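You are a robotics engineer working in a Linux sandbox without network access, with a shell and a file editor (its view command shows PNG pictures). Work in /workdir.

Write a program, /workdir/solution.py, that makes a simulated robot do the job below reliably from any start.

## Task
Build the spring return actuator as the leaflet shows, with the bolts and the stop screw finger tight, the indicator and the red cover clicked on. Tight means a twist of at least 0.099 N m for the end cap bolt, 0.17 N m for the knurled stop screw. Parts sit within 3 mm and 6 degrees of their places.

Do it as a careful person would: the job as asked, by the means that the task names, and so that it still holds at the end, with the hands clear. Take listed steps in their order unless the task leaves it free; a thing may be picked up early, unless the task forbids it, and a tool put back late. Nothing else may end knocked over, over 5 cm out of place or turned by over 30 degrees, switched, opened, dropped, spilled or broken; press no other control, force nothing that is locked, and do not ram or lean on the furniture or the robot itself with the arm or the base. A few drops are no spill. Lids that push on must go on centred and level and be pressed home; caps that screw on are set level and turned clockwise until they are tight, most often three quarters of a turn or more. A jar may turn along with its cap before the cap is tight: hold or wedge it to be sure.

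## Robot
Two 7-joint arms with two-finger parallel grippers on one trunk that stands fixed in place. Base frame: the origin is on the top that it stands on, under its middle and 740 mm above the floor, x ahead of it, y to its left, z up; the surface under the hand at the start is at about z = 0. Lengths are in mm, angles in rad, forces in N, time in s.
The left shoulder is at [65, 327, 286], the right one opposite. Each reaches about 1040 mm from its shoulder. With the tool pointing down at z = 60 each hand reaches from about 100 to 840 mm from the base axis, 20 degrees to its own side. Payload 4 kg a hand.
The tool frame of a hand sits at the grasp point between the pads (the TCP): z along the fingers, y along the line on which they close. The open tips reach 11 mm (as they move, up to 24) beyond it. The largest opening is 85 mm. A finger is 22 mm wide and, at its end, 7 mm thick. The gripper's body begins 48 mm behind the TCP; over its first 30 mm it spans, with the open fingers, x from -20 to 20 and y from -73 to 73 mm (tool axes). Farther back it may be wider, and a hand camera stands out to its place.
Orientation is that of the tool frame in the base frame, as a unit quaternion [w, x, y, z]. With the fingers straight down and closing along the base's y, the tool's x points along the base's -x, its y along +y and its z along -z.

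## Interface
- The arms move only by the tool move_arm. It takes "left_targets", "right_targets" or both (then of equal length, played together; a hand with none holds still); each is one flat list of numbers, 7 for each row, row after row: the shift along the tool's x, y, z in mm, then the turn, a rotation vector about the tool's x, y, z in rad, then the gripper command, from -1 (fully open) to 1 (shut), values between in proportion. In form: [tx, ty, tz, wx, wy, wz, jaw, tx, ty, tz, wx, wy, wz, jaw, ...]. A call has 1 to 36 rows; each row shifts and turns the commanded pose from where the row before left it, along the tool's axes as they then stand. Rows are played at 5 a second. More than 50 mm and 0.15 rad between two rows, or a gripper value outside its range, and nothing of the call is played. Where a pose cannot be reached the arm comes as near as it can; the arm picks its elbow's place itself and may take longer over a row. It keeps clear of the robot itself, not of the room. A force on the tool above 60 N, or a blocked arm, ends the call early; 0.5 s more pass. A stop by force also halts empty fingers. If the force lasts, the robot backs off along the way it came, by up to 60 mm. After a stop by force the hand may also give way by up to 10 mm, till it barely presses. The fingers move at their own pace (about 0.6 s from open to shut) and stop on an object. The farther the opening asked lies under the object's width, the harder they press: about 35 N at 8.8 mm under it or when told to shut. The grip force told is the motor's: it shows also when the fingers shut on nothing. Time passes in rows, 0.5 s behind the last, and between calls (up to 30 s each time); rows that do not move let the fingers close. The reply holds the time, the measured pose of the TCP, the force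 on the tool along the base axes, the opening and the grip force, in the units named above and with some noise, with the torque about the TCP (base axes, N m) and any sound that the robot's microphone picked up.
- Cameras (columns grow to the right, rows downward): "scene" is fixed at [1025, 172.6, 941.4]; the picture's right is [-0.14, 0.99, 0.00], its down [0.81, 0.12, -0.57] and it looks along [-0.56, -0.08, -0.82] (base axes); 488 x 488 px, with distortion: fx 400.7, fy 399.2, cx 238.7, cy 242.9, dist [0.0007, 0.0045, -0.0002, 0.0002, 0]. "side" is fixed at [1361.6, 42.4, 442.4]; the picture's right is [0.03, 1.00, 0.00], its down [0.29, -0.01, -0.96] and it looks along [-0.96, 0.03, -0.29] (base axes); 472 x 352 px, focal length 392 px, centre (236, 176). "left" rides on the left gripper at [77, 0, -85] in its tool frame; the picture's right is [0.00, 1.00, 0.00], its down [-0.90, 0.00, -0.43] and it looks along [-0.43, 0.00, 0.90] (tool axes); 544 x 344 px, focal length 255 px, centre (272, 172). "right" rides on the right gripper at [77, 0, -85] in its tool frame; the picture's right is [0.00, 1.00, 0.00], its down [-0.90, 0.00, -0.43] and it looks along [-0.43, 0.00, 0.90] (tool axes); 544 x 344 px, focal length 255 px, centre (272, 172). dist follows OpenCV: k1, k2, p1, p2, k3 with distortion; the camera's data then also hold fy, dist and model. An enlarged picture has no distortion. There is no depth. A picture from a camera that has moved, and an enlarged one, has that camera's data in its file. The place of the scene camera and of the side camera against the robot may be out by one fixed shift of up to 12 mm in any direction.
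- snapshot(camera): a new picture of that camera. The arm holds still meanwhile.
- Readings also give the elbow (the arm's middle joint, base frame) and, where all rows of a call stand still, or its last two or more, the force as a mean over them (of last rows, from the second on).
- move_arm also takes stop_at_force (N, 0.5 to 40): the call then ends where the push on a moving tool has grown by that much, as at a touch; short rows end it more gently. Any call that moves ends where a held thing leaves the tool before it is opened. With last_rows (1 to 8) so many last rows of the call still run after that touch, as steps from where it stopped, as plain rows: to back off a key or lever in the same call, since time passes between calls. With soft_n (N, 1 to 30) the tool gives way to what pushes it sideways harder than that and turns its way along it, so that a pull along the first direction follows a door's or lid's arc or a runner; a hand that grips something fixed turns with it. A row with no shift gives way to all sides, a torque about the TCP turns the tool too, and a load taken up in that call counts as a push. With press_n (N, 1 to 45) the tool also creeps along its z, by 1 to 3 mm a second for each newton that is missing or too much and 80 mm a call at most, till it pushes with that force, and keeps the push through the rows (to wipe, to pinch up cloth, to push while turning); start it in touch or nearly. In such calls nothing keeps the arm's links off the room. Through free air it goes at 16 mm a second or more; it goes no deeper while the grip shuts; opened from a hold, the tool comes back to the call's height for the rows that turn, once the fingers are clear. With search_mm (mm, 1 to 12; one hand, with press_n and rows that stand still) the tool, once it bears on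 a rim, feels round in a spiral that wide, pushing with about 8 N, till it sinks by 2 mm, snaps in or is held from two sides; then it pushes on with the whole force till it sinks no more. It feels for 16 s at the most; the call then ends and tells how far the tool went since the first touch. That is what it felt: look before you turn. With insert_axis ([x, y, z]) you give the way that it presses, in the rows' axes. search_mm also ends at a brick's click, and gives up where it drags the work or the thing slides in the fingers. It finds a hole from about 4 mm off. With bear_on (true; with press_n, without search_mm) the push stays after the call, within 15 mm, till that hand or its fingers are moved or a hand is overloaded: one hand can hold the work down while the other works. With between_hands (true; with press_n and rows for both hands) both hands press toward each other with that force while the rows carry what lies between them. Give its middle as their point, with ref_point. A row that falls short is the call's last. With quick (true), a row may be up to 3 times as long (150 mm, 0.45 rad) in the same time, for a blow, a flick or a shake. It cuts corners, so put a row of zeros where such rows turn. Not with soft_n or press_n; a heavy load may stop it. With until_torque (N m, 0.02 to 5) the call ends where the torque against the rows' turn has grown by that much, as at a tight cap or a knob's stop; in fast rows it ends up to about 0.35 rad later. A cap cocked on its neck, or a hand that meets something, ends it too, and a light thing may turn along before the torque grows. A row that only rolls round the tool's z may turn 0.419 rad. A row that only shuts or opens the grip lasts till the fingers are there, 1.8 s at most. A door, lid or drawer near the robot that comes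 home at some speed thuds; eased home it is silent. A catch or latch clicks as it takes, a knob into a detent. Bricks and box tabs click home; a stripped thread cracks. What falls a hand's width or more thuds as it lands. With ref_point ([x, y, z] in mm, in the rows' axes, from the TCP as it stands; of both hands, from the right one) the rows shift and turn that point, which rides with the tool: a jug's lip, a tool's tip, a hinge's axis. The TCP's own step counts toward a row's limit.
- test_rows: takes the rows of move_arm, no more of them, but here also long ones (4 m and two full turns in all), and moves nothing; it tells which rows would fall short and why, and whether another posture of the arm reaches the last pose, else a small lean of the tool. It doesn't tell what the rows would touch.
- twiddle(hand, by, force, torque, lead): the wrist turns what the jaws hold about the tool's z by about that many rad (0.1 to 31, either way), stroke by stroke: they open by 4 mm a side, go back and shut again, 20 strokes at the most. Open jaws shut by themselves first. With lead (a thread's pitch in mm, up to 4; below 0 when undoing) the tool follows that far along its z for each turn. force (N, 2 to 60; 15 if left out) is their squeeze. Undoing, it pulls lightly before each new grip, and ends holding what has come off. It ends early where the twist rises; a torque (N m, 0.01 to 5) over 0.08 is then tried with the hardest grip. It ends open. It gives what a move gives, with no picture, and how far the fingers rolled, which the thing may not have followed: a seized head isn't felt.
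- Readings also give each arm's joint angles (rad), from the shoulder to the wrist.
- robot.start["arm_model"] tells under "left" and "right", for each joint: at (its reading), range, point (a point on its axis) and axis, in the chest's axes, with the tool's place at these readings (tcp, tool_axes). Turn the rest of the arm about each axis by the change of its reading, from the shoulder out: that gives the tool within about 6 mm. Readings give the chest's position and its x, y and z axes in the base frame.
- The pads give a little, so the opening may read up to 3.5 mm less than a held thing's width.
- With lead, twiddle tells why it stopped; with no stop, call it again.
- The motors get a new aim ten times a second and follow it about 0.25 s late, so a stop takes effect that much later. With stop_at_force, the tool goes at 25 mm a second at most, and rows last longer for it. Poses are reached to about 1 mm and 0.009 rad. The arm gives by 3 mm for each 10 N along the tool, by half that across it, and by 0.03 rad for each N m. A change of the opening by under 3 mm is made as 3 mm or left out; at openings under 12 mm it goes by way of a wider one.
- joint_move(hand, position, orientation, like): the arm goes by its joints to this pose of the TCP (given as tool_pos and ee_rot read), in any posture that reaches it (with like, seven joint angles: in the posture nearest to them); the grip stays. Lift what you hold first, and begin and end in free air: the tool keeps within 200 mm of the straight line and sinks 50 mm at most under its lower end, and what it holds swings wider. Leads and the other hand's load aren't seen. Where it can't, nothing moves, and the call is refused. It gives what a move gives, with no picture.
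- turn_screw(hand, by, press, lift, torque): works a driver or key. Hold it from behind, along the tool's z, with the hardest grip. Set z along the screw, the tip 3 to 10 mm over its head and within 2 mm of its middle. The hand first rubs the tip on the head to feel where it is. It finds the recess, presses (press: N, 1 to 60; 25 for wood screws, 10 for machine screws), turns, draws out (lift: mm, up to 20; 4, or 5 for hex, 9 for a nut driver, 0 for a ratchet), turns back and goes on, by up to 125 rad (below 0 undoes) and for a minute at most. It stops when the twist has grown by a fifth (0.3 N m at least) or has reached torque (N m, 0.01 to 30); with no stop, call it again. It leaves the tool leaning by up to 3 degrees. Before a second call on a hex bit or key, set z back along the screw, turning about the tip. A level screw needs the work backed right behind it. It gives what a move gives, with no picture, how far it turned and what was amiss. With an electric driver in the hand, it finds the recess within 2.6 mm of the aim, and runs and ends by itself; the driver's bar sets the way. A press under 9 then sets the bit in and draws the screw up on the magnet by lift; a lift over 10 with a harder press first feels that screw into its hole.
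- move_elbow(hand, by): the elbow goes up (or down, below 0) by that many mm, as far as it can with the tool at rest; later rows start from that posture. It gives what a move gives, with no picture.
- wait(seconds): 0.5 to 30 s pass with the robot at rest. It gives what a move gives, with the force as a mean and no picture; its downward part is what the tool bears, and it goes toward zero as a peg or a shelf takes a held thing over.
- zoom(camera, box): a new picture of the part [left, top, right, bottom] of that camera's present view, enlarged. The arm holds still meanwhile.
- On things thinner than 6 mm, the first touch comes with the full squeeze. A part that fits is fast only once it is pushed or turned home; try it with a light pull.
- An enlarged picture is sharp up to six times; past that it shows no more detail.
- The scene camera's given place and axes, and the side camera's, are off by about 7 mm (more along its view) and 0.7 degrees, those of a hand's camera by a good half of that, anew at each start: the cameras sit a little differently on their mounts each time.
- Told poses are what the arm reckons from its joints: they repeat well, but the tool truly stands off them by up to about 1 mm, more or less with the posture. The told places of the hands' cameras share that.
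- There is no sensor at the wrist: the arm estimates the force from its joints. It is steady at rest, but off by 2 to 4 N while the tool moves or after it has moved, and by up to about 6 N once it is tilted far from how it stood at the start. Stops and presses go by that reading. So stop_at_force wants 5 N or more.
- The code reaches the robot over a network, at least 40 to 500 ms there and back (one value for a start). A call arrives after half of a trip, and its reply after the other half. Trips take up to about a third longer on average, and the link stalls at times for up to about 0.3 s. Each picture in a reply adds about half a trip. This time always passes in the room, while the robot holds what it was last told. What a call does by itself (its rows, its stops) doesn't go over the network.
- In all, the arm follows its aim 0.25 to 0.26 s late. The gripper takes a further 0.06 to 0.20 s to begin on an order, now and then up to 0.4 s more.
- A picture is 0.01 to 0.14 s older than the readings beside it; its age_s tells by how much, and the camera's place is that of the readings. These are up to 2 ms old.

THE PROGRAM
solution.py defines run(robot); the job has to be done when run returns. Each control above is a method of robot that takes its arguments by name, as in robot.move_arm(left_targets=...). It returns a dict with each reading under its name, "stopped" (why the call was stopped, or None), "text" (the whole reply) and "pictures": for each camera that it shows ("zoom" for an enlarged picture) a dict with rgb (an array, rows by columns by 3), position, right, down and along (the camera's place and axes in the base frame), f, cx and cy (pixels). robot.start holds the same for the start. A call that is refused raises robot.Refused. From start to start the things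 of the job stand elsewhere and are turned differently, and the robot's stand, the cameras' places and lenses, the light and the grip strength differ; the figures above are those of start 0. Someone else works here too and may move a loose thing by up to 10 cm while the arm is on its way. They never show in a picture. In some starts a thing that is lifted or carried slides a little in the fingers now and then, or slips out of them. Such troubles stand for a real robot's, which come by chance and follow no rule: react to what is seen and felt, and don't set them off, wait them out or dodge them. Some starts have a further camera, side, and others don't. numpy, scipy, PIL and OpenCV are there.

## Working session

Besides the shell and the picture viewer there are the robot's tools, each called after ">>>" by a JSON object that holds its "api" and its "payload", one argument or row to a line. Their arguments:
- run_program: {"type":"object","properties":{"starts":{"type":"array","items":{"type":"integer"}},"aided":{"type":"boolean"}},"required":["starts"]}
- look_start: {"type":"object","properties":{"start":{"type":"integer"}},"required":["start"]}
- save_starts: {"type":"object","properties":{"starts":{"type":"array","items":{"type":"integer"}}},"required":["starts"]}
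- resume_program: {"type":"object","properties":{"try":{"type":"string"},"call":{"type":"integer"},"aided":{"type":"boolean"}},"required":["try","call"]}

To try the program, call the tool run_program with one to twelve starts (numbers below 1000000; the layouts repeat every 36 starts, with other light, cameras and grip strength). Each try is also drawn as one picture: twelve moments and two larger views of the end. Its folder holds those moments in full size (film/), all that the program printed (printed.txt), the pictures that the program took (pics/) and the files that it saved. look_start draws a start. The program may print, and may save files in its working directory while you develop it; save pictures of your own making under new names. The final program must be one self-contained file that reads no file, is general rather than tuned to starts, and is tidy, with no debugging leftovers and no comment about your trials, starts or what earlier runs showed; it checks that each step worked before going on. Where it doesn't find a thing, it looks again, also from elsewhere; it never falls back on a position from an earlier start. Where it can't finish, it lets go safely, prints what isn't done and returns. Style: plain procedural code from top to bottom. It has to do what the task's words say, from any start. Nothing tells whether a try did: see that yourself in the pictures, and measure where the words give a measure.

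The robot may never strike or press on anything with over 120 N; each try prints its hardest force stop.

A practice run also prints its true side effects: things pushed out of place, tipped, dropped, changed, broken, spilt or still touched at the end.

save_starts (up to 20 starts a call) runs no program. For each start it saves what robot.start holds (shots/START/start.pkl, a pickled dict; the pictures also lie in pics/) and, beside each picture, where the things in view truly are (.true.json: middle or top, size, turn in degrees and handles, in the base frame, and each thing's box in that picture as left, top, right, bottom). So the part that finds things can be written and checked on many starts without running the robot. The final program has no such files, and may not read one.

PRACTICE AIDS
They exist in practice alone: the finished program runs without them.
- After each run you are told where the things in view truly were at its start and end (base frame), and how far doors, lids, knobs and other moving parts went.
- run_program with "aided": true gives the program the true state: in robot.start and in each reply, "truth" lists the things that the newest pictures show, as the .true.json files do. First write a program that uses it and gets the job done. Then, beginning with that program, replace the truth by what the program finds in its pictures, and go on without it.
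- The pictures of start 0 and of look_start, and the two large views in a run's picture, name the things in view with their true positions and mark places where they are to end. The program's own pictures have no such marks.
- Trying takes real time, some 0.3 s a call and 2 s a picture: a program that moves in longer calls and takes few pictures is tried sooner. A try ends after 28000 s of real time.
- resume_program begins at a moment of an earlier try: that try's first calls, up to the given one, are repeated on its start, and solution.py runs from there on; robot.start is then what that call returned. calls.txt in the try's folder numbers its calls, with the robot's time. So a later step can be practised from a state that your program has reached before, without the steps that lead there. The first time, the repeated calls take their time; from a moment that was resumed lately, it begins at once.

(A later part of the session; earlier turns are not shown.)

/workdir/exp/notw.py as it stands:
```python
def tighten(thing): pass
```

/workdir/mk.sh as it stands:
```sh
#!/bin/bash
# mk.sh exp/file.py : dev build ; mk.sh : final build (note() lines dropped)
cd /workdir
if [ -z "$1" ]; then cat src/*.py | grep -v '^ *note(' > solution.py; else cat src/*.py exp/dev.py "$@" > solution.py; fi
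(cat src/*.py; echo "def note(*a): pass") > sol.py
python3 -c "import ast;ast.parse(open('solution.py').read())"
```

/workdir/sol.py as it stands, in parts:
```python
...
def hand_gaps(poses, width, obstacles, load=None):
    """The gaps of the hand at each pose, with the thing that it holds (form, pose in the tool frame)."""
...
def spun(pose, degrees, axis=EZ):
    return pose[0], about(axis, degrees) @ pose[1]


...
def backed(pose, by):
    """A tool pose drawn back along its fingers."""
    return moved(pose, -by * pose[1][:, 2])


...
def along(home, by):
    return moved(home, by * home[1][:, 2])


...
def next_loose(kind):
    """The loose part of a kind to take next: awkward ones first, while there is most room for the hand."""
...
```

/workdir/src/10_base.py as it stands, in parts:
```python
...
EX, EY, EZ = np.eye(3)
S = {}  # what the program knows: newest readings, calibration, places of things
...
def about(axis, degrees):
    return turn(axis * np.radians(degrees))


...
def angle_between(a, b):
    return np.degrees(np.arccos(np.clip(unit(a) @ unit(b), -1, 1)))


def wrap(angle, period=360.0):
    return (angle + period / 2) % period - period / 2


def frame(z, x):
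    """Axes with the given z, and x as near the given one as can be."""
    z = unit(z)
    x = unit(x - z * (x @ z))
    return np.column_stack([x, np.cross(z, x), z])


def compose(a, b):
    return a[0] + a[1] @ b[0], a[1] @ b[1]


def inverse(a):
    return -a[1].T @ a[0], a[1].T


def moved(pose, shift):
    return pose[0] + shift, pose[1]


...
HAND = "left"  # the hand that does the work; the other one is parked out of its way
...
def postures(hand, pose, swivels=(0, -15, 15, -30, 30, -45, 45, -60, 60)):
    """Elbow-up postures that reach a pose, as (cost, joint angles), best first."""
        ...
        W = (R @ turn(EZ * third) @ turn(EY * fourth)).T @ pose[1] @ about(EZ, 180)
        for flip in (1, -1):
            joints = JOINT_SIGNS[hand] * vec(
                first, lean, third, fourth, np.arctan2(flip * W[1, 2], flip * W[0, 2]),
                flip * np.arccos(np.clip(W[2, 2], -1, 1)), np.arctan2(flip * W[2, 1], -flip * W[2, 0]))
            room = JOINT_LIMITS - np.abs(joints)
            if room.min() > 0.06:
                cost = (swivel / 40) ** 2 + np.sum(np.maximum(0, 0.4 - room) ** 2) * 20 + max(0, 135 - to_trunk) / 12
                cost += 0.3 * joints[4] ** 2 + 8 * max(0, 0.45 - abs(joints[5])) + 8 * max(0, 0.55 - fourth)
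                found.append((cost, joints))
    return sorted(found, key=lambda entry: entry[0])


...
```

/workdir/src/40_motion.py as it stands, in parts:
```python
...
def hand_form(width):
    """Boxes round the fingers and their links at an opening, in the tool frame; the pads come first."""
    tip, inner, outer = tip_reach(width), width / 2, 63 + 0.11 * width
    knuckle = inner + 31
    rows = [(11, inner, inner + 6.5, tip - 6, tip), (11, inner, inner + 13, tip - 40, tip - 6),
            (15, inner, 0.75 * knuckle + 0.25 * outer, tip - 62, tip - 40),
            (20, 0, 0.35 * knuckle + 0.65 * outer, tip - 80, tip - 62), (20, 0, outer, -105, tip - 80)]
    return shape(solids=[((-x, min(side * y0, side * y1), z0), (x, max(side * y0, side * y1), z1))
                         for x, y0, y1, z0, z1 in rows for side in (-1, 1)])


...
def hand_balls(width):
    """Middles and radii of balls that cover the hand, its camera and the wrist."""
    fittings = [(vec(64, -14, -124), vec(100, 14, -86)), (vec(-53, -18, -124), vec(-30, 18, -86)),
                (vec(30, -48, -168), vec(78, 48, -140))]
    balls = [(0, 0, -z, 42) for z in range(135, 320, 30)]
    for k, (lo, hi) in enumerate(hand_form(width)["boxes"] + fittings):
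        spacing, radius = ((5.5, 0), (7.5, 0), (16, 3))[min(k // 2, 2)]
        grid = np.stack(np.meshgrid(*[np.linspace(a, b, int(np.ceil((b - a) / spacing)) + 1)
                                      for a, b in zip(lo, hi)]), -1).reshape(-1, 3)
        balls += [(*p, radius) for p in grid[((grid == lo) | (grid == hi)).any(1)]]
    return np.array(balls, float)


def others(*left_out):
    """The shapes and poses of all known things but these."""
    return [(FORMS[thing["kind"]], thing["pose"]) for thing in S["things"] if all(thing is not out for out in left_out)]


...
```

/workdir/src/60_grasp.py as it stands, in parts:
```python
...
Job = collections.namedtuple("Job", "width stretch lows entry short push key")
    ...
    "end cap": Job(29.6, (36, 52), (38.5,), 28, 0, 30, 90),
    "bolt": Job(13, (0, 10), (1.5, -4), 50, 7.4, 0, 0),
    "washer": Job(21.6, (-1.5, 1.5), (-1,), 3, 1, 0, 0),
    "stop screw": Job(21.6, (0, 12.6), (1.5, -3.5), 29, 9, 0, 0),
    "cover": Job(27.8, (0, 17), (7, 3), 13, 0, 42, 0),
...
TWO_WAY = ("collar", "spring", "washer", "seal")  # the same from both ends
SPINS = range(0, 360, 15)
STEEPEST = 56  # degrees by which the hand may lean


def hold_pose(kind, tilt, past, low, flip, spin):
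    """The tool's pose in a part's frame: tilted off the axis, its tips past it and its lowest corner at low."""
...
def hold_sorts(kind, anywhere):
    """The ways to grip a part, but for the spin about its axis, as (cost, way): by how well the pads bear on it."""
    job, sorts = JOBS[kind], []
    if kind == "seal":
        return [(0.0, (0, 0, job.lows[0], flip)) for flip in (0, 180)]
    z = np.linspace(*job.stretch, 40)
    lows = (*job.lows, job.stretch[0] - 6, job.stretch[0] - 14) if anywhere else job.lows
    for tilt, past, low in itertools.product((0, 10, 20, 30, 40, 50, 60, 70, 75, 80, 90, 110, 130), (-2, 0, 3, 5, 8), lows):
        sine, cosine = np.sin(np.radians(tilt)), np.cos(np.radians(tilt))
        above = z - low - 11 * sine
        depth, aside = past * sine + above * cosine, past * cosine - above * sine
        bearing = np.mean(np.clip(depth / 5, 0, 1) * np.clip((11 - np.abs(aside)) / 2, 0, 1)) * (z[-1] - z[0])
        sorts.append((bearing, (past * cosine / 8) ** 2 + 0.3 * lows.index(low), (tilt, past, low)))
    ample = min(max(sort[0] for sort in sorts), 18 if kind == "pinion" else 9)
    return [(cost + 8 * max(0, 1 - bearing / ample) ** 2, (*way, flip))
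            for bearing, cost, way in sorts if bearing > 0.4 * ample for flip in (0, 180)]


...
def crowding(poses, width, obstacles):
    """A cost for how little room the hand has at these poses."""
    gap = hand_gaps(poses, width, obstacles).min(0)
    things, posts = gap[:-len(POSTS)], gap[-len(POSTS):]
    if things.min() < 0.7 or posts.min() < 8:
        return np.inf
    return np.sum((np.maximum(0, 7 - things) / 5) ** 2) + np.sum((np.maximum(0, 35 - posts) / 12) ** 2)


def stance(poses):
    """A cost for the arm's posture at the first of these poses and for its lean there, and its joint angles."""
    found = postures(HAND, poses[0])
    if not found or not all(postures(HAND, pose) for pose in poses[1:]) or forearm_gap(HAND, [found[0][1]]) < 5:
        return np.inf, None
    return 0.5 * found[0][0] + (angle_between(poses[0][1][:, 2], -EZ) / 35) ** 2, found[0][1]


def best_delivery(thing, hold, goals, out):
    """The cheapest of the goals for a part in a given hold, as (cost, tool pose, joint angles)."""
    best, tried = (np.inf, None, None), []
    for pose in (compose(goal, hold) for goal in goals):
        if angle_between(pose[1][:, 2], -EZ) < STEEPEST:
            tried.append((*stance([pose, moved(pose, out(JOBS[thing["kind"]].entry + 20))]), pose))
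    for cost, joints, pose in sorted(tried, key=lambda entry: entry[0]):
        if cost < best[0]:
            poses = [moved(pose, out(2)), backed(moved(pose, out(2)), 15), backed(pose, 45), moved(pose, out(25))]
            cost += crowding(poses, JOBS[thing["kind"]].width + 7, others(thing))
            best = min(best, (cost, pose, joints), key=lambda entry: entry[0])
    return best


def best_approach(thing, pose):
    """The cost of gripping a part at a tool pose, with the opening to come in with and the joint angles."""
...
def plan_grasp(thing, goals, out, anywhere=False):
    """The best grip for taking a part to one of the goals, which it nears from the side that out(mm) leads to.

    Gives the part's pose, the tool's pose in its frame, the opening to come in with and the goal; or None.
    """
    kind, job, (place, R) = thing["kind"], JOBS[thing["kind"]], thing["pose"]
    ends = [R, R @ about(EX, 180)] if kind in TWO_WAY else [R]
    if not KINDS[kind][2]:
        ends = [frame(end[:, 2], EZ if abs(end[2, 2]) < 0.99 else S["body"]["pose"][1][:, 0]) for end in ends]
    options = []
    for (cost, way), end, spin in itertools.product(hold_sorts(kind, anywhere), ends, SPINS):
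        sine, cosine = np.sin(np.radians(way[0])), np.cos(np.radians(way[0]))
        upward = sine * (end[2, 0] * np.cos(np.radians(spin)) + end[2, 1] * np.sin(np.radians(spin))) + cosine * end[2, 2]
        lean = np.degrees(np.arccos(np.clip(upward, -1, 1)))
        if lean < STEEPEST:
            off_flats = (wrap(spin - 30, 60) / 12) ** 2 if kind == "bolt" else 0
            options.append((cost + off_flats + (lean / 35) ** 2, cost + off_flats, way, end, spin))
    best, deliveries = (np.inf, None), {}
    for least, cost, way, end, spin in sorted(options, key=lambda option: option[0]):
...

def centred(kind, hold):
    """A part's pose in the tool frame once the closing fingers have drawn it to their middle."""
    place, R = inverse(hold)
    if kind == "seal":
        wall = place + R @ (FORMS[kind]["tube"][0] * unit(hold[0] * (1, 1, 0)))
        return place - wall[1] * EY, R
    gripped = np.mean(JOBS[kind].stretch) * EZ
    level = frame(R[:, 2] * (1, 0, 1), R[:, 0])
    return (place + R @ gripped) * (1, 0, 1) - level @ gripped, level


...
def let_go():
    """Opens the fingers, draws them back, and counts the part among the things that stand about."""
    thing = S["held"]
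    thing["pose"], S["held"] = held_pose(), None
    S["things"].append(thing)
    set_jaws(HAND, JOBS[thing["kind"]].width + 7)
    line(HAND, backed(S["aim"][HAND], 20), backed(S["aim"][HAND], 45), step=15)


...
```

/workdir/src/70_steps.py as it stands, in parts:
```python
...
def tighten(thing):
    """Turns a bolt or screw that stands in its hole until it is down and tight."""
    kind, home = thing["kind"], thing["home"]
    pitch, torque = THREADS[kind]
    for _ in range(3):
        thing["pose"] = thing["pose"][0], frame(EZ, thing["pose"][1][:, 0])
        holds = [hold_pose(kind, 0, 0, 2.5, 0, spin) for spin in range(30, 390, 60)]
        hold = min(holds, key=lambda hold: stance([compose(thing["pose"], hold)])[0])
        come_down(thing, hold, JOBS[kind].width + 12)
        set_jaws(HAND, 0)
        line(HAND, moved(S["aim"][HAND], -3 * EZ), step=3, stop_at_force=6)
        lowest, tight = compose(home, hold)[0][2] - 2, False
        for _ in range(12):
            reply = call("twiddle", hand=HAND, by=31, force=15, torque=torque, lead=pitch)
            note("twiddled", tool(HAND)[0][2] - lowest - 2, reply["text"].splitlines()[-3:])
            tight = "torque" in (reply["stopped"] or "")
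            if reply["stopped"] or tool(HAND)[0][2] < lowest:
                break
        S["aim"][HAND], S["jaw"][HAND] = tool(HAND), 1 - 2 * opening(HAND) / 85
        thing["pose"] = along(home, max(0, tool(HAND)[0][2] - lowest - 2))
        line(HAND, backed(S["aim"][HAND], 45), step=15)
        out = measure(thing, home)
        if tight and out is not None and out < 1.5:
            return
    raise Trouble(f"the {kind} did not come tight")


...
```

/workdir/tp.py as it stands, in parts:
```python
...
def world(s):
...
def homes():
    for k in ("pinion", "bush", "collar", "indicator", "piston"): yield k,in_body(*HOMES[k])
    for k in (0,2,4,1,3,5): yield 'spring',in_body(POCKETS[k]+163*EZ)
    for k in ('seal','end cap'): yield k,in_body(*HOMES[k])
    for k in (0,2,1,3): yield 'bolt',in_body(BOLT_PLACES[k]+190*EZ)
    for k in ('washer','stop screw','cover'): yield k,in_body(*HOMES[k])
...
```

View /workdir/v/a.png

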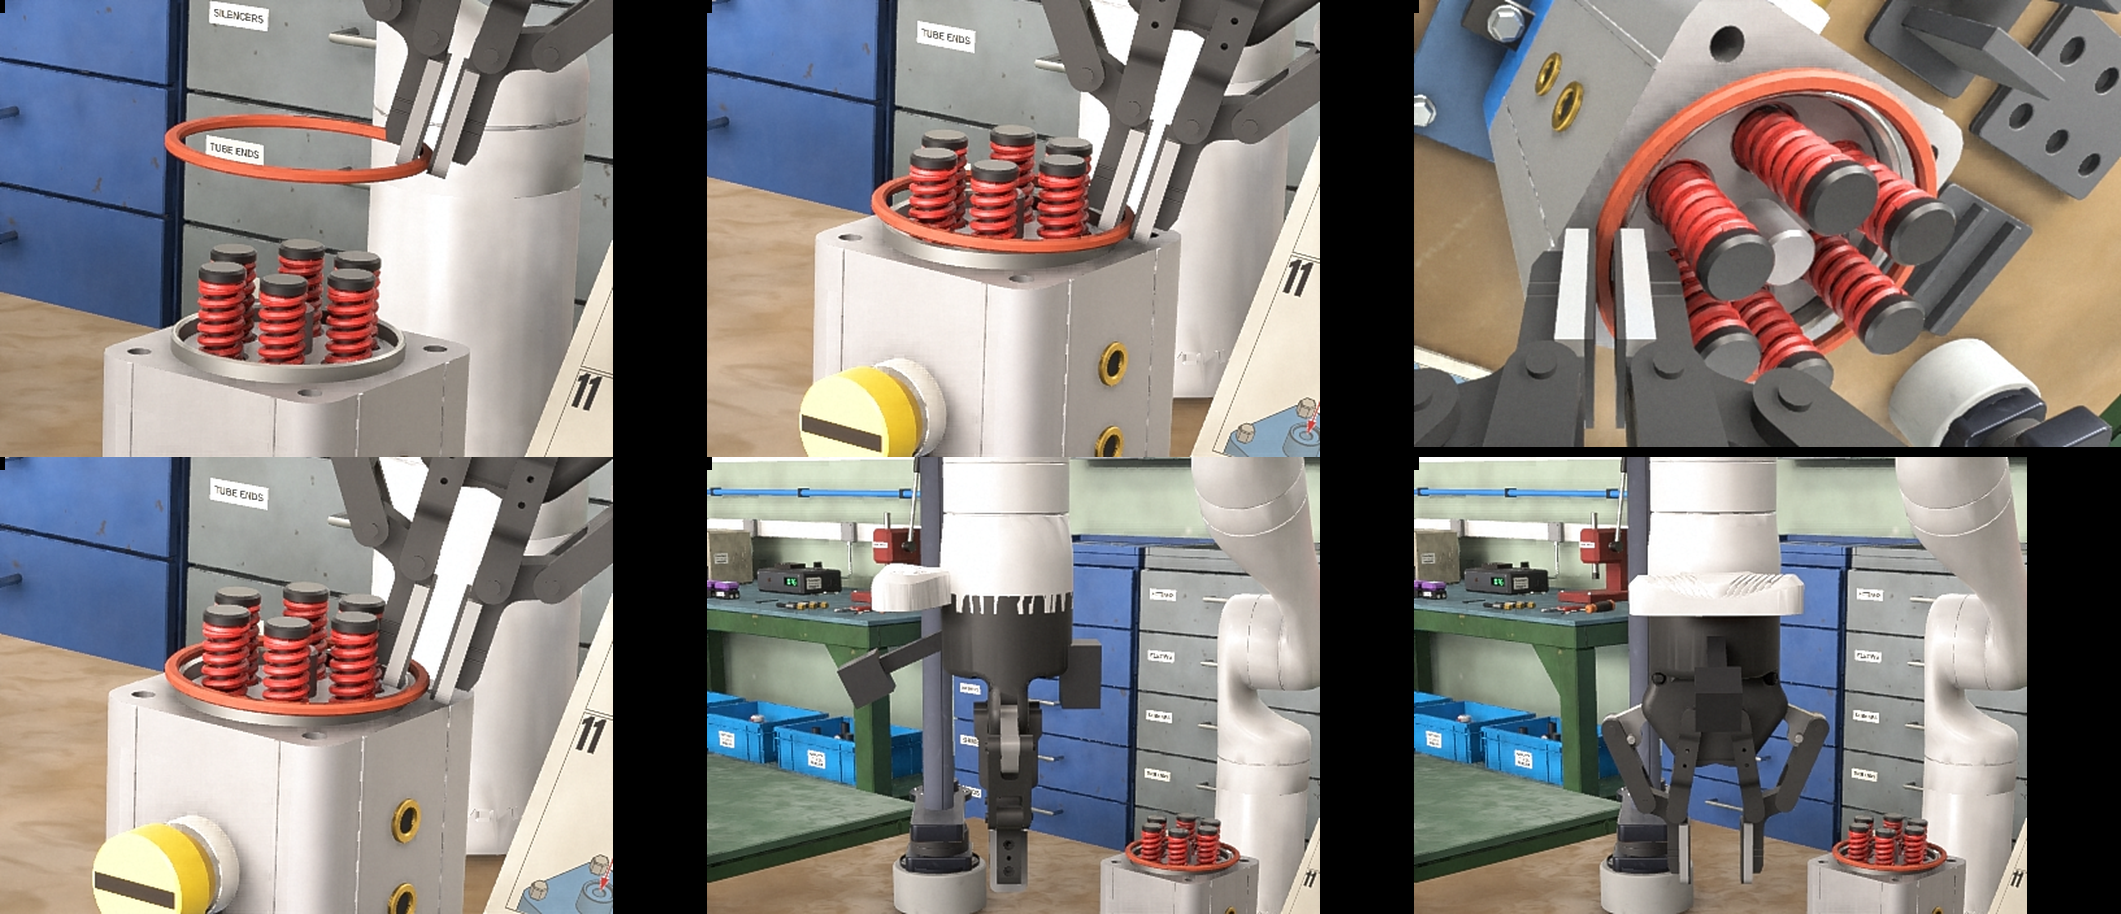

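```bash
cd /workdir && python3 - <<'E'
p='src/40_motion.py'; s=open(p).read()
s=s.replace('''    rows = [(11, inner, inner + 6.5, tip - 6, tip), (11, inner, inner + 13, tip - 40, tip - 6),
''','''    rows = [(11, inner, inner + 6.5, tip - 40, tip), (7, inner + 6.5, inner + 12.5, tip - 40, tip - 8),
''')
s=s.replace("((5.5, 0), (7.5, 0), (16, 3))","((5.5, 0), (7.5, 0), (16, 4.5))")
open(p,'w').write(s)
p='src/60_grasp.py'; s=open(p).read()
s=s.replace('''np.clip(depth / 5, 0, 1) * np.clip((11 - np.abs(aside)) / 2, 0, 1)) * (z[-1] - z[0])''','''np.clip(depth / min(5, length / 2), 0, 1) * np.clip((11 - np.abs(aside)) / 2, 0, 1)) * length''')
s=s.replace('''    z = np.linspace(*job.stretch, 40)
''','''    z, length = np.linspace(*job.stretch, 40), job.stretch[1] - job.stretch[0]
''')
s=s.replace('"bolt": Job(13, (0, 10), (1.5, -4)','"bolt": Job(13, (0, 10), (-1.5, -4.5)').replace('(-1.5, 1.5), (-1,), 3','(-1.5, 1.5), (-1.2, -0.6), 3')
s=s.replace('''(0, 12.6), (1.5, -3.5), 29''','''(0, 12.6), (0, -5), 29''')
s=s.replace('''(0, 10, 20, 30, 40, 50, 60, 70, 75, 80, 90, 110, 130), (-2, 0, 3, 5, 8), lows)''','''(0, 10, 20, 30, 40, 50, 60, 70, 80, 90, 110, 130), (-2, 0, 2.5, 5, 8), lows)''')
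s=s.replace('''JOBS[thing["kind"]].width + 7, others(thing))''','''JOBS[thing["kind"]].width + 3, others(thing))''')
s=s.replace('''JOBS[thing["kind"]].width + 7)''','''JOBS[thing["kind"]].width + 6)''')
old=s[s.index('    options = []\n    for (cost, way), end, spin'):s.index('def centred')]
new='''    options, goal_lean = [], angle_between(goals[0][1][:, 2], EZ)
    for (cost, way), end, spin in itertools.product(hold_sorts(kind, anywhere), ends, SPINS):
        ahead, aside, upward = end[2] @ SPUN[spin]
        lean = np.degrees(np.arccos(np.clip(np.sin(np.radians(way[0])) * ahead + np.cos(np.radians(way[0])) * upward, -1, 1)))
        if max(lean, abs(goal_lean - way[0])) < STEEPEST:
            cost += (aside / 0.3) ** 2 + ((wrap(spin - 30, 60) / 12) ** 2 if kind == "bolt" else 0)
            options.append((cost + (lean / 35) ** 2, ((goal_lean - way[0]) / 35) ** 2, cost, way, end, spin))
    best, deliveries, patience = (np.inf, None), {}, 120
    for so_far, to_come, cost, way, end, spin in sorted(options, key=lambda option: option[0] + option[1]):
        if so_far + to_come > min(best[0] - 0.3, 12) or patience <= 0:
            break
        key = (*way, spin % job.key if job.key else 0)
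        if key not in deliveries:
            deliveries[key] = best_delivery(thing, hold_pose(kind, *key), goals, out)
        delivery, there, far_joints = deliveries[key]
        if so_far + delivery < best[0] - 0.3:
            hold = hold_pose(kind, *way, spin)
            approach, width, joints = best_approach(thing, compose((place, end), hold))
            patience -= best[0] < 4
            if approach < np.inf:
                cost += approach + delivery + 0.2 * np.abs(joints - far_joints).max()
                grasp = {"pose": (place, end), "hold": hold, "opening": width, "goal": compose(there, inverse(hold))}
                best = min(best, (cost, dict(grasp, cost=cost, way=(*way, spin))), key=lambda entry: entry[0])
    return best[1]


'''
s=s.replace(old,new).replace('''SPINS = range(0, 360, 15)
''','''SPINS = range(0, 360, 15)
SPUN = {spin: about(EZ, spin) for spin in SPINS}
''')
open(p,'w').write(s)
p='src/70_steps.py'; s=open(p).read()
s=s.replace('''        hold = min(holds, key=lambda hold: stance([compose(thing["pose"], hold)])[0])
''','''        hold = min(holds, key=lambda hold: min((cost + abs(joints[6] + 1.25) for cost, joints
                                                in postures(HAND, compose(thing["pose"], hold))), default=np.inf))
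''')
open(p,'w').write(s)
E
./mk.sh exp/notw.py; export OMP_NUM_THREADS=1; (timeout 550 python3 tp.py all 0 > v/o1.txt 2>&1 &) ; timeout 550 python3 tp.py piston,spring 6 8 9 > v/o2.txt 2>&1; cat v/o1.txt v/o2.txt
```

```text
START 0
  pinion     at [573. 219.  19.] (80, 5, 22.5, 0, 0) cost 0.8 open+14 pick az135 T10 place az135 T10 0.4s
  bush       at [610. 264.  23.] (80, 8, 1.9, 180, 0) cost 2.7 open+14 pick az315 T10 place az315 T10 0.9s
  collar     at [651. 297.  21.] (90, 5, -3.1, 180, 0) cost 3.0 open+8 pick az315 T0 place az315 T0 1.4s
  indicator  at [689. 335.  25.] (90, 5, -7, 0, 90) cost 0.3 open+14 pick az135 T0 place az135 T0 0.1s
  piston     at [334.  34.  76.] (0, 0, 2, 0, 195) cost 1.3 open+14 pick az268 T0 place az240 T0 3.1s
  spring     at [182. 138.  19.] (10, 0, 2, 0, 255) cost 1.2 open+14 pick az300 T10 place az30 T10 2.3s
  spring     at [211.  93.  19.] (0, 0, 8, 0, 105) cost 1.1 open+14 pick az150 T0 place az240 T0 2.7s
  spring     at [ 274. -160.   19.] (0, 0, 8, 0, 0) cost 0.1 open+14 pick az45 T0 place az45 T0 0.2s
  spring     at [ 358. -152.   19.] (0, 0, 8, 0, 0) cost 1.6 open+14 pick az45 T0 place az15 T0 11.4s
  spring     at [381. -96.  19.] (0, 0, 8, 0, 165) cost 1.7 open+14 pick az210 T0 place az315 T0 12.3s
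  spring     at [442.  43.  19.] (0, 0, 8, 0, 0) cost 1.5 open+14 pick az45 T0 place az75 T0 10.1s
  seal       at [138.   3.  17.] NONE 0.4s
  end cap    at [497. 115.   0.] (0, 0, 38.5, 0, 135) cost 0.4 open+14 pick az97 T0 place az90 T0 2.8s
  bolt       at [430. 345.  54.] (0, 0, -1.5, 0, 30) cost 0.1 open+14 pick az75 T0 place az45 T0 0.1s
  bolt       at [463. 377.  54.] (0, 0, -1.5, 0, 30) cost 0.1 open+14 pick az75 T0 place az45 T0 0.1s
  bolt       at [495. 410.  54.] (0, 0, -1.5, 0, 30) cost 0.1 open+14 pick az75 T0 place az45 T0 0.1s
  bolt       at [528. 442.  54.] (0, 0, -1.5, 0, 30) cost 0.1 open+14 pick az75 T0 place az45 T0 0.1s
  washer     at [518. 331.  16.] (0, 0, -1.2, 0, 90) cost 2.4 open+14 pick az135 T0 place az45 T0 2.1s
  stop screw at [676. 428.  11.] NONE 1.6s
  cover      at [668. 166.   0.] (0, 0, 7, 0, 0) cost 0.7 open+14 pick az45 T0 place az315 T0 2.4s
START 6
  piston     at [172. 161.  38.] (50, 5, 2, 0, 30) cost 6.2 open+14 pick az284 T23 place az75 T50 4.0s
  spring     at [  69. -243.   19.] (30, -2, 2, 0, 30) cost 4.0 open+14 pick az75 T30 place az330 T30 16.4s
  spring     at [  74. -125.   19.] (0, -2, 8, 0, 285) cost 0.6 open+14 pick az330 T0 place az45 T0 2.7s
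  spring     at [  37. -143.   19.] (0, -2, 8, 0, 270) cost 1.1 open+14 pick az315 T0 place az45 T0 2.4s
  spring     at [233.  -6.  19.] (0, 0, 8, 0, 0) cost 1.6 open+14 pick az45 T0 place az15 T0 10.9s
  spring     at [228.  81.  19.] (0, 0, 8, 0, 180) cost 2.1 open+14 pick az225 T0 place az315 T0 16.5s
  spring     at [ 403. -155.   19.] (0, 0, 8, 0, 0) cost 1.5 open+14 pick az45 T0 place az75 T0 10.0s
START 8
  piston     at [  51. -165.   38.] (20, 2.5, 2, 0, 0) cost 3.0 open+14 pick az160 T25 place az45 T20 2.7s
  spring     at [ 98. 101.  19.] (10, -2, 2, 180, 300) cost 2.4 open+14 pick az165 T10 place az210 T10 2.3s
  spring     at [207. 116.  19.] (0, 0, 8, 0, 45) cost 1.7 open+14 pick az90 T0 place az240 T0 2.0s
  spring     at [255.  73.  19.] (0, 0, 8, 0, 270) cost 0.4 open+14 pick az315 T0 place az45 T0 2.0s
  spring     at [322.   1.  25.] (0, 2.5, 8, 180, 90) cost 3.8 open+14 pick az315 T0 place az360 T0 3.4s
  spring     at [ 336. -124.   19.] (0, 0, 8, 0, 165) cost 1.6 open+14 pick az210 T0 place az315 T0 10.9s
  spring     at [395.  88.  19.] (0, 0, 8, 180, 30) cost 1.5 open+14 pick az255 T0 place az255 T0 9.7s
START 9
  piston     at [482. 135.  38.] (40, 5, 2, 0, 345) cost 3.4 open+14 pick az358 T11 place az30 T40 3.4s
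  spring     at [363.  70.   8.] NONE 5.3s
  spring     at [  42. -130.   19.] (0, -2, 8, 0, 270) cost 1.3 open+14 pick az315 T0 place az45 T0 2.4s
  spring     at [137. 159.  19.] (20, 0, 2, 0, 255) cost 1.5 open+14 pick az300 T20 place az330 T20 4.1s
  spring     at [ 299. -134.   19.] (0, 0, 8, 0, 0) cost 1.6 open+14 pick az45 T0 place az15 T0 11.7s
  spring     at [411.  62.  19.] (0, 0, 8, 0, 180) cost 1.7 open+14 pick az225 T0 place az315 T0 12.2s
  spring     at [554.  55.  19.] (0, 0, 8, 0, 0) cost 1.5 open+14 pick az45 T0 place az75 T0 10.7s
```

```bash
cd /workdir && python3 - <<'E'
p='src/10_base.py'; s=open(p).read()
s=s.replace('''cost += 0.3 * joints[4] ** 2 + 8 * max(0, 0.45 - abs(joints[5])) + 8 * max(0, 0.55 - fourth)
''','''cost += 8 * max(0, 0.45 - abs(joints[5])) + 8 * max(0, 0.55 - fourth)
                cost += 0.3 * joints[4] ** 2 + 0.12 * joints[6] ** 2
''')
open(p,'w').write(s)
E
./mk.sh exp/notw.py; cat > tq.py <<'E'
from tp import *
world(9)
for k,home in homes():
    if k=='spring': break
    th=next_loose(k); th['pose'],th['fitted']=home,True
th=next_loose('spring'); print(compose(inverse(S['body']['pose']),th['pose']))
goals=[spun(home,sp) for sp in SPINS]
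names=['bench']+[t['kind'] for t in S['things']]+['trunk','l','r']
for c,way in hold_sorts('spring',False):
    if way[0] in(40,50) and way[3]==0:
        d=best_delivery(th,hold_pose('spring',*way,0),goals,lambda b:b*EZ)[0]
        out=[]
        for end in (th['pose'][1],th['pose'][1]@about(EX,180)):
            P=compose((th['pose'][0],frame(end[:,2],EZ)),hold_pose('spring',*way,0)); g=hand_gaps([P],24,others())[0]
            out.append((round(best_approach(th,P)[0],1),names[g.argmin()],g.min().round(1)))
        print(round(c,1),way,round(d,1),out)
for k,home in homes():
    if k=='seal': break
    if k=='spring': th=next_loose(k); th['pose'],th['fitted']=home,True
th=next_loose('seal'); names=['bench']+[t['kind'] for t in S['things'] if t is not th]+['trunk','l','r']
for sp in (0,15,30,45,60):
    P=compose(along(spun(home,sp),7.5),hold_pose('seal',0,0,-2.8,0,0)); g=hand_gaps([P,backed(P,15),backed(P,45),moved(P,23*EZ)],7.6,others(th)); print(sp,g.min(1),[names[i] for i in g.argmin(1)])
    P=compose(spun(th['pose'],sp),hold_pose('seal',0,0,-2.8,0,0)); print(best_approach(th,P)[0])
E
OMP_NUM_THREADS=1 python3 tq.py
```

```text
(array([-93.85, -91.87,   8.  ]), array([[ 0.  ,  0.02,  1.  ],
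       [-0.  ,  1.  , -0.02],
       [-1.  ,  0.  ,  0.  ]]))
1.7 (40, -2, 2, 0) 1.3 [(np.float64(inf), 'body', np.float64(-25.1)), (np.float64(inf), 'piston holder', np.float64(-10.4))]
0.7 (40, -2, -4, 0) 1.3 [(np.float64(inf), 'body', np.float64(-25.1)), (np.float64(inf), 'piston holder', np.float64(-10.5))]
0.7 (40, 0, 2, 0) 1.3 [(np.float64(inf), 'body', np.float64(-25.1)), (np.float64(inf), 'piston holder', np.float64(-10.4))]
0.6 (40, 0, -4, 0) 1.3 [(np.float64(inf), 'body', np.float64(-25.1)), (np.float64(inf), 'piston holder', np.float64(-10.5))]
0.4 (40, 2.5, 2, 0) 1.3 [(np.float64(inf), 'body', np.float64(-25.1)), (np.float64(inf), 'piston holder', np.float64(-10.4))]
0.7 (40, 2.5, -4, 0) 1.3 [(np.float64(inf), 'body', np.float64(-25.1)), (np.float64(inf), 'piston holder', np.float64(-10.5))]
1.6 (40, 5, 8, 0) 1.3 [(np.float64(inf), 'body', np.float64(-25.0)), (np.float64(inf), 'piston holder', np.float64(-10.5))]
0.5 (40, 5, 2, 0) 1.3 [(np.float64(inf), 'body', np.float64(-25.1)), (np.float64(inf), 'piston holder', np.float64(-10.4))]
0.8 (40, 5, -4, 0) 1.3 [(np.float64(inf), 'body', np.float64(-25.1)), (np.float64(inf), 'piston holder', np.float64(-10.5))]
0.8 (40, 8, 8, 0) 1.3 [(np.float64(inf), 'body', np.float64(-25.0)), (np.float64(inf), 'piston holder', np.float64(-10.5))]
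0.9 (40, 8, 2, 0) 1.3 [(np.float64(inf), 'body', np.float64(-25.1)), (np.float64(inf), 'piston holder', np.float64(-10.4))]
1.2 (40, 8, -4, 0) 1.3 [(np.float64(inf), 'body', np.float64(-25.1)), (np.float64(inf), 'piston holder', np.float64(-10.5))]
2.3 (50, -2, -4, 0) 2.1 [(np.float64(inf), 'body', np.float64(-25.1)), (np.float64(inf), 'piston holder', np.float64(-7.2))]
1.8 (50, 0, 2, 0) 2.1 [(np.float64(inf), 'body', np.float64(-25.1)), (np.float64(inf), 'piston holder', np.float64(-7.8))]
0.6 (50, 0, -4, 0) 2.1 [(np.float64(inf), 'body', np.float64(-25.1)), (np.float64(inf), 'piston holder', np.float64(-7.8))]
0.4 (50, 2.5, 2, 0) 2.1 [(np.float64(inf), 'body', np.float64(-25.1)), (np.float64(inf), 'piston holder', np.float64(-10.3))]
0.6 (50, 2.5, -4, 0) 2.1 [(np.float64(inf), 'indicator', np.float64(-25.3)), (np.float64(inf), 'piston holder', np.float64(-10.3))]
1.7 (50, 5, 8, 0) 2.1 [(np.float64(inf), 'body', np.float64(-25.1)), (np.float64(inf), 'piston holder', np.float64(-10.4))]
0.5 (50, 5, 2, 0) 2.1 [(np.float64(inf), 'body', np.float64(-25.1)), (np.float64(inf), 'piston holder', np.float64(-10.5))]
0.8 (50, 5, -4, 0) 2.1 [(np.float64(inf), 'indicator', np.float64(-26.8)), (np.float64(inf), 'piston holder', np.float64(-10.4))]
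0.6 (50, 8, 8, 0) 2.1 [(np.float64(inf), 'body', np.float64(-25.1)), (np.float64(inf), 'piston holder', np.float64(-10.4))]
0.7 (50, 8, 2, 0) 2.1 [(np.float64(inf), 'indicator', np.float64(-26.2)), (np.float64(inf), 'piston holder', np.float64(-10.5))]
1.0 (50, 8, -4, 0) 2.1 [(np.float64(inf), 'indicator', np.float64(-28.3)), (np.float64(inf), 'piston holder', np.float64(-10.4))]
0 [ 0.61  4.08 25.33  2.49] ['spring', 'spring', 'spring', 'spring']
inf
15 [-3.9   1.42 24.03  0.65] ['spring', 'spring', 'spring', 'spring']
inf
30 [-4.79  1.42 23.62  0.65] ['spring', 'spring', 'spring', 'spring']
inf
45 [-3.9   1.42 24.03  0.65] ['spring', 'spring', 'spring', 'spring']
inf
60 [ 0.61  4.08 25.33  2.49] ['spring', 'spring', 'spring', 'spring']
inf
```

```bash
cd /workdir && sed -i 's/if things.min() < 0.7 or posts.min() < 8:/if things.min() < 0.3 or posts.min() < 8:/' src/60_grasp.py && ./mk.sh exp/notw.py; export OMP_NUM_THREADS=1; (timeout 550 python3 tp.py seal,pinion,indicator,washer,stop\ screw 0 1 3 > v/o1.txt 2>&1 &) ; timeout 550 python3 tp.py piston,end\ cap $(seq 0 19) > v/o2.txt 2>&1; cat v/o1.txt v/o2.txt | grep -v START
```

```text
  pinion     at [573. 219.  19.] (80, 5, 22.5, 180, 0) cost 0.7 open+14 pick az315 T10 place az315 T10 0.4s
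  indicator  at [689. 335.  25.] (90, 5, -7, 180, 90) cost 0.3 open+14 pick az315 T0 place az315 T0 0.1s
  seal       at [138.   3.  17.] (0, 0, -2.8, 0, 180) cost 4.4 open+14 pick az225 T15 place az225 T15 0.6s
  washer     at [518. 331.  16.] (0, 0, -1.2, 0, 270) cost 2.3 open+14 pick az315 T0 place az330 T0 2.4s
  stop screw at [676. 428.  11.] NONE 1.7s
  pinion     at [573. 149.  19.] (80, 5, 22.5, 180, 0) cost 0.7 open+14 pick az315 T10 place az315 T10 0.4s
  indicator  at [689. 265.  25.] (90, 5, -7, 180, 90) cost 0.2 open+14 pick az315 T0 place az315 T0 0.1s
  seal       at [138. -67.  17.] (0, 0, -2.8, 0, 180) cost 4.4 open+14 pick az225 T15 place az225 T15 0.7s
  washer     at [518. 261.  16.] (0, 0, -1.2, 0, 270) cost 2.3 open+14 pick az315 T0 place az330 T0 1.9s
  stop screw at [676. 358.  11.] (50, 2.5, -5, 0, 0) cost 6.1 open+14 pick az262 T40 place az255 T50 1.9s
  pinion     at [608. 184.  19.] (80, 5, 22.5, 180, 0) cost 0.8 open+14 pick az315 T10 place az315 T10 0.4s
  indicator  at [724. 300.  25.] (90, 5, -7, 180, 90) cost 0.3 open+14 pick az315 T0 place az315 T0 0.1s
  seal       at [173. -32.  17.] (0, 0, -2.8, 0, 180) cost 4.4 open+14 pick az225 T15 place az225 T15 0.7s
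  washer     at [553. 296.  16.] (0, 0, -1.2, 0, 270) cost 2.3 open+14 pick az315 T0 place az330 T0 1.9s
  stop screw at [711. 393.  11.] (40, -2, -5, 0, 0) cost 6.1 open+14 pick az336 T50 place az30 T40 2.2s
  piston     at [334.  34.  76.] (0, 0, 2, 0, 270) cost 1.3 open+14 pick az343 T0 place az315 T0 3.1s
  end cap    at [497. 115.   0.] (0, 0, 38.5, 0, 15) cost 0.4 open+14 pick az337 T0 place az330 T0 2.8s
  piston     at [471.  59.  38.] (50, 5, 2, 0, 345) cost 4.2 open+14 pick az357 T12 place az30 T50 4.6s
  end cap    at [167. 175.   0.] (20, 2.5, 38.5, 0, 105) cost 1.7 open+14 pick az302 T20 place az330 T20 2.5s
  piston     at [338.  42.  75.] (0, 0, 2, 180, 15) cost 1.8 open+14 pick az348 T8 place az240 T0 3.0s
  end cap    at [141. 165.   0.] (20, 2.5, 38.5, 0, 90) cost 1.8 open+14 pick az304 T20 place az315 T20 2.5s
  piston     at [238. 299.  38.] NONE 10.9s
  end cap    at [313.  51.   0.] (0, 0, 38.5, 0, 285) cost 0.4 open+14 pick az330 T0 place az330 T0 2.7s
  piston     at [ 250. -270.   38.] (20, 2.5, 2, 0, 0) cost 2.7 open+14 pick az242 T25 place az45 T20 2.1s
  end cap    at [203. 174.   0.] (10, 0, 38.5, 0, 330) cost 1.4 open+14 pick az316 T10 place az285 T10 1.7s
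  piston     at [435. -19.  38.] (20, 2.5, 2, 0, 0) cost 3.0 open+14 pick az215 T25 place az45 T20 3.2s
  end cap    at [189. 255.   0.] (20, 0, 38.5, 0, 15) cost 3.2 open+14 pick az321 T20 place az330 T20 2.6s
  piston     at [172. 161.  38.] (50, 5, 2, 0, 30) cost 6.3 open+14 pick az284 T23 place az75 T50 4.0s
  end cap    at [452. -21.   0.] (0, 0, 38.5, 0, 120) cost 0.4 open+14 pick az303 T0 place az345 T0 2.6s
  piston     at [ 330. -205.   38.] (20, 2.5, 2, 0, 0) cost 2.5 open+14 pick az348 T25 place az45 T20 1.9s
  end cap    at [239. 248.   0.] (20, 2.5, 38.5, 0, 120) cost 1.9 open+14 pick az357 T20 place az345 T20 2.5s
  piston     at [  51. -165.   38.] (20, 2.5, 2, 0, 0) cost 3.3 open+14 pick az160 T25 place az45 T20 2.8s
  end cap    at [501.  58.   0.] (0, 0, 38.5, 0, 120) cost 0.4 open+14 pick az322 T0 place az345 T0 2.4s
  piston     at [482. 135.  38.] (40, 5, 2, 0, 345) cost 3.5 open+14 pick az358 T11 place az30 T40 3.2s
  end cap    at [217.  98.   0.] (0, 0, 38.5, 0, 210) cost 1.3 open+14 pick az252 T0 place az345 T0 2.6s
  piston     at [ 246. -136.   48.] (20, 2.5, 2, 0, 0) cost 2.9 open+14 pick az208 T25 place az45 T20 3.2s
  end cap    at [229. 233.   0.] (20, 2.5, 38.5, 0, 345) cost 1.9 open+14 pick az5 T20 place az300 T20 2.4s
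  piston     at [255.  76.  38.] (20, 2.5, 2, 180, 0) cost 2.9 open+14 pick az338 T25 place az225 T20 2.9s
  end cap    at [222. 291.   0.] (20, 2.5, 38.5, 0, 345) cost 2.1 open+14 pick az8 T20 place az300 T20 2.3s
  piston     at [369. -71.  40.] (40, 5, 2, 180, 60) cost 7.8 open+14 pick az314 T35 place az285 T40 0.9s
  end cap    at [409.  77.   0.] (0, 0, 38.5, 0, 15) cost 0.4 open+14 pick az317 T0 place az330 T0 2.0s
  piston     at [273. -41.  71.] (0, 0, 2, 0, 345) cost 1.4 open+14 pick az333 T9 place az30 T0 2.8s
  end cap    at [199. 206.   0.] (20, 2.5, 38.5, 0, 330) cost 1.8 open+14 pick az302 T20 place az285 T20 2.3s
  piston     at [ 411. -170.   38.] (40, 5, 2, 180, 0) cost 3.7 open+14 pick az316 T5 place az225 T40 1.5s
  end cap    at [177.  75.   0.] (0, 0, 38.5, 0, 120) cost 1.3 open+14 pick az233 T0 place az345 T0 2.5s
  piston     at [323.   9.  38.] (40, 5, 2, 0, 15) cost 4.0 open+14 pick az213 T11 place az60 T40 4.2s
  end cap    at [467. -76.   0.] (0, 0, 38.5, 0, 90) cost 0.5 open+14 pick az317 T0 place az315 T0 2.2s
  piston     at [507. 103.  38.] (20, 2.5, 2, 180, 0) cost 3.0 open+14 pick az42 T25 place az225 T20 3.0s
  end cap    at [ 281. -182.    0.] (0, 0, 38.5, 0, 270) cost 0.5 open+14 pick az310 T0 place az315 T0 2.5s
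  piston     at [253. 221.  38.] (50, 5, 2, 180, 330) cost 7.2 open+14 pick az145 T23 place az195 T50 4.7s
  end cap    at [481.  72.   0.] (0, 0, 38.5, 0, 285) cost 0.4 open+14 pick az323 T0 place az330 T0 2.1s
  piston     at [282.  24.  72.] (10, 0, 2, 0, 0) cost 1.8 open+14 pick az296 T1 place az45 T10 3.1s
  end cap    at [507.  88.   0.] (0, 0, 38.5, 0, 15) cost 0.4 open+14 pick az339 T0 place az330 T0 2.6s
  piston     at [552. 115.  40.] (40, 5, 2, 180, 60) cost 7.3 open+14 pick az334 T35 place az285 T40 0.9s
  end cap    at [250.  77.   0.] (0, 0, 38.5, 0, 300) cost 0.7 open+14 pick az250 T0 place az345 T0 3.0s
```

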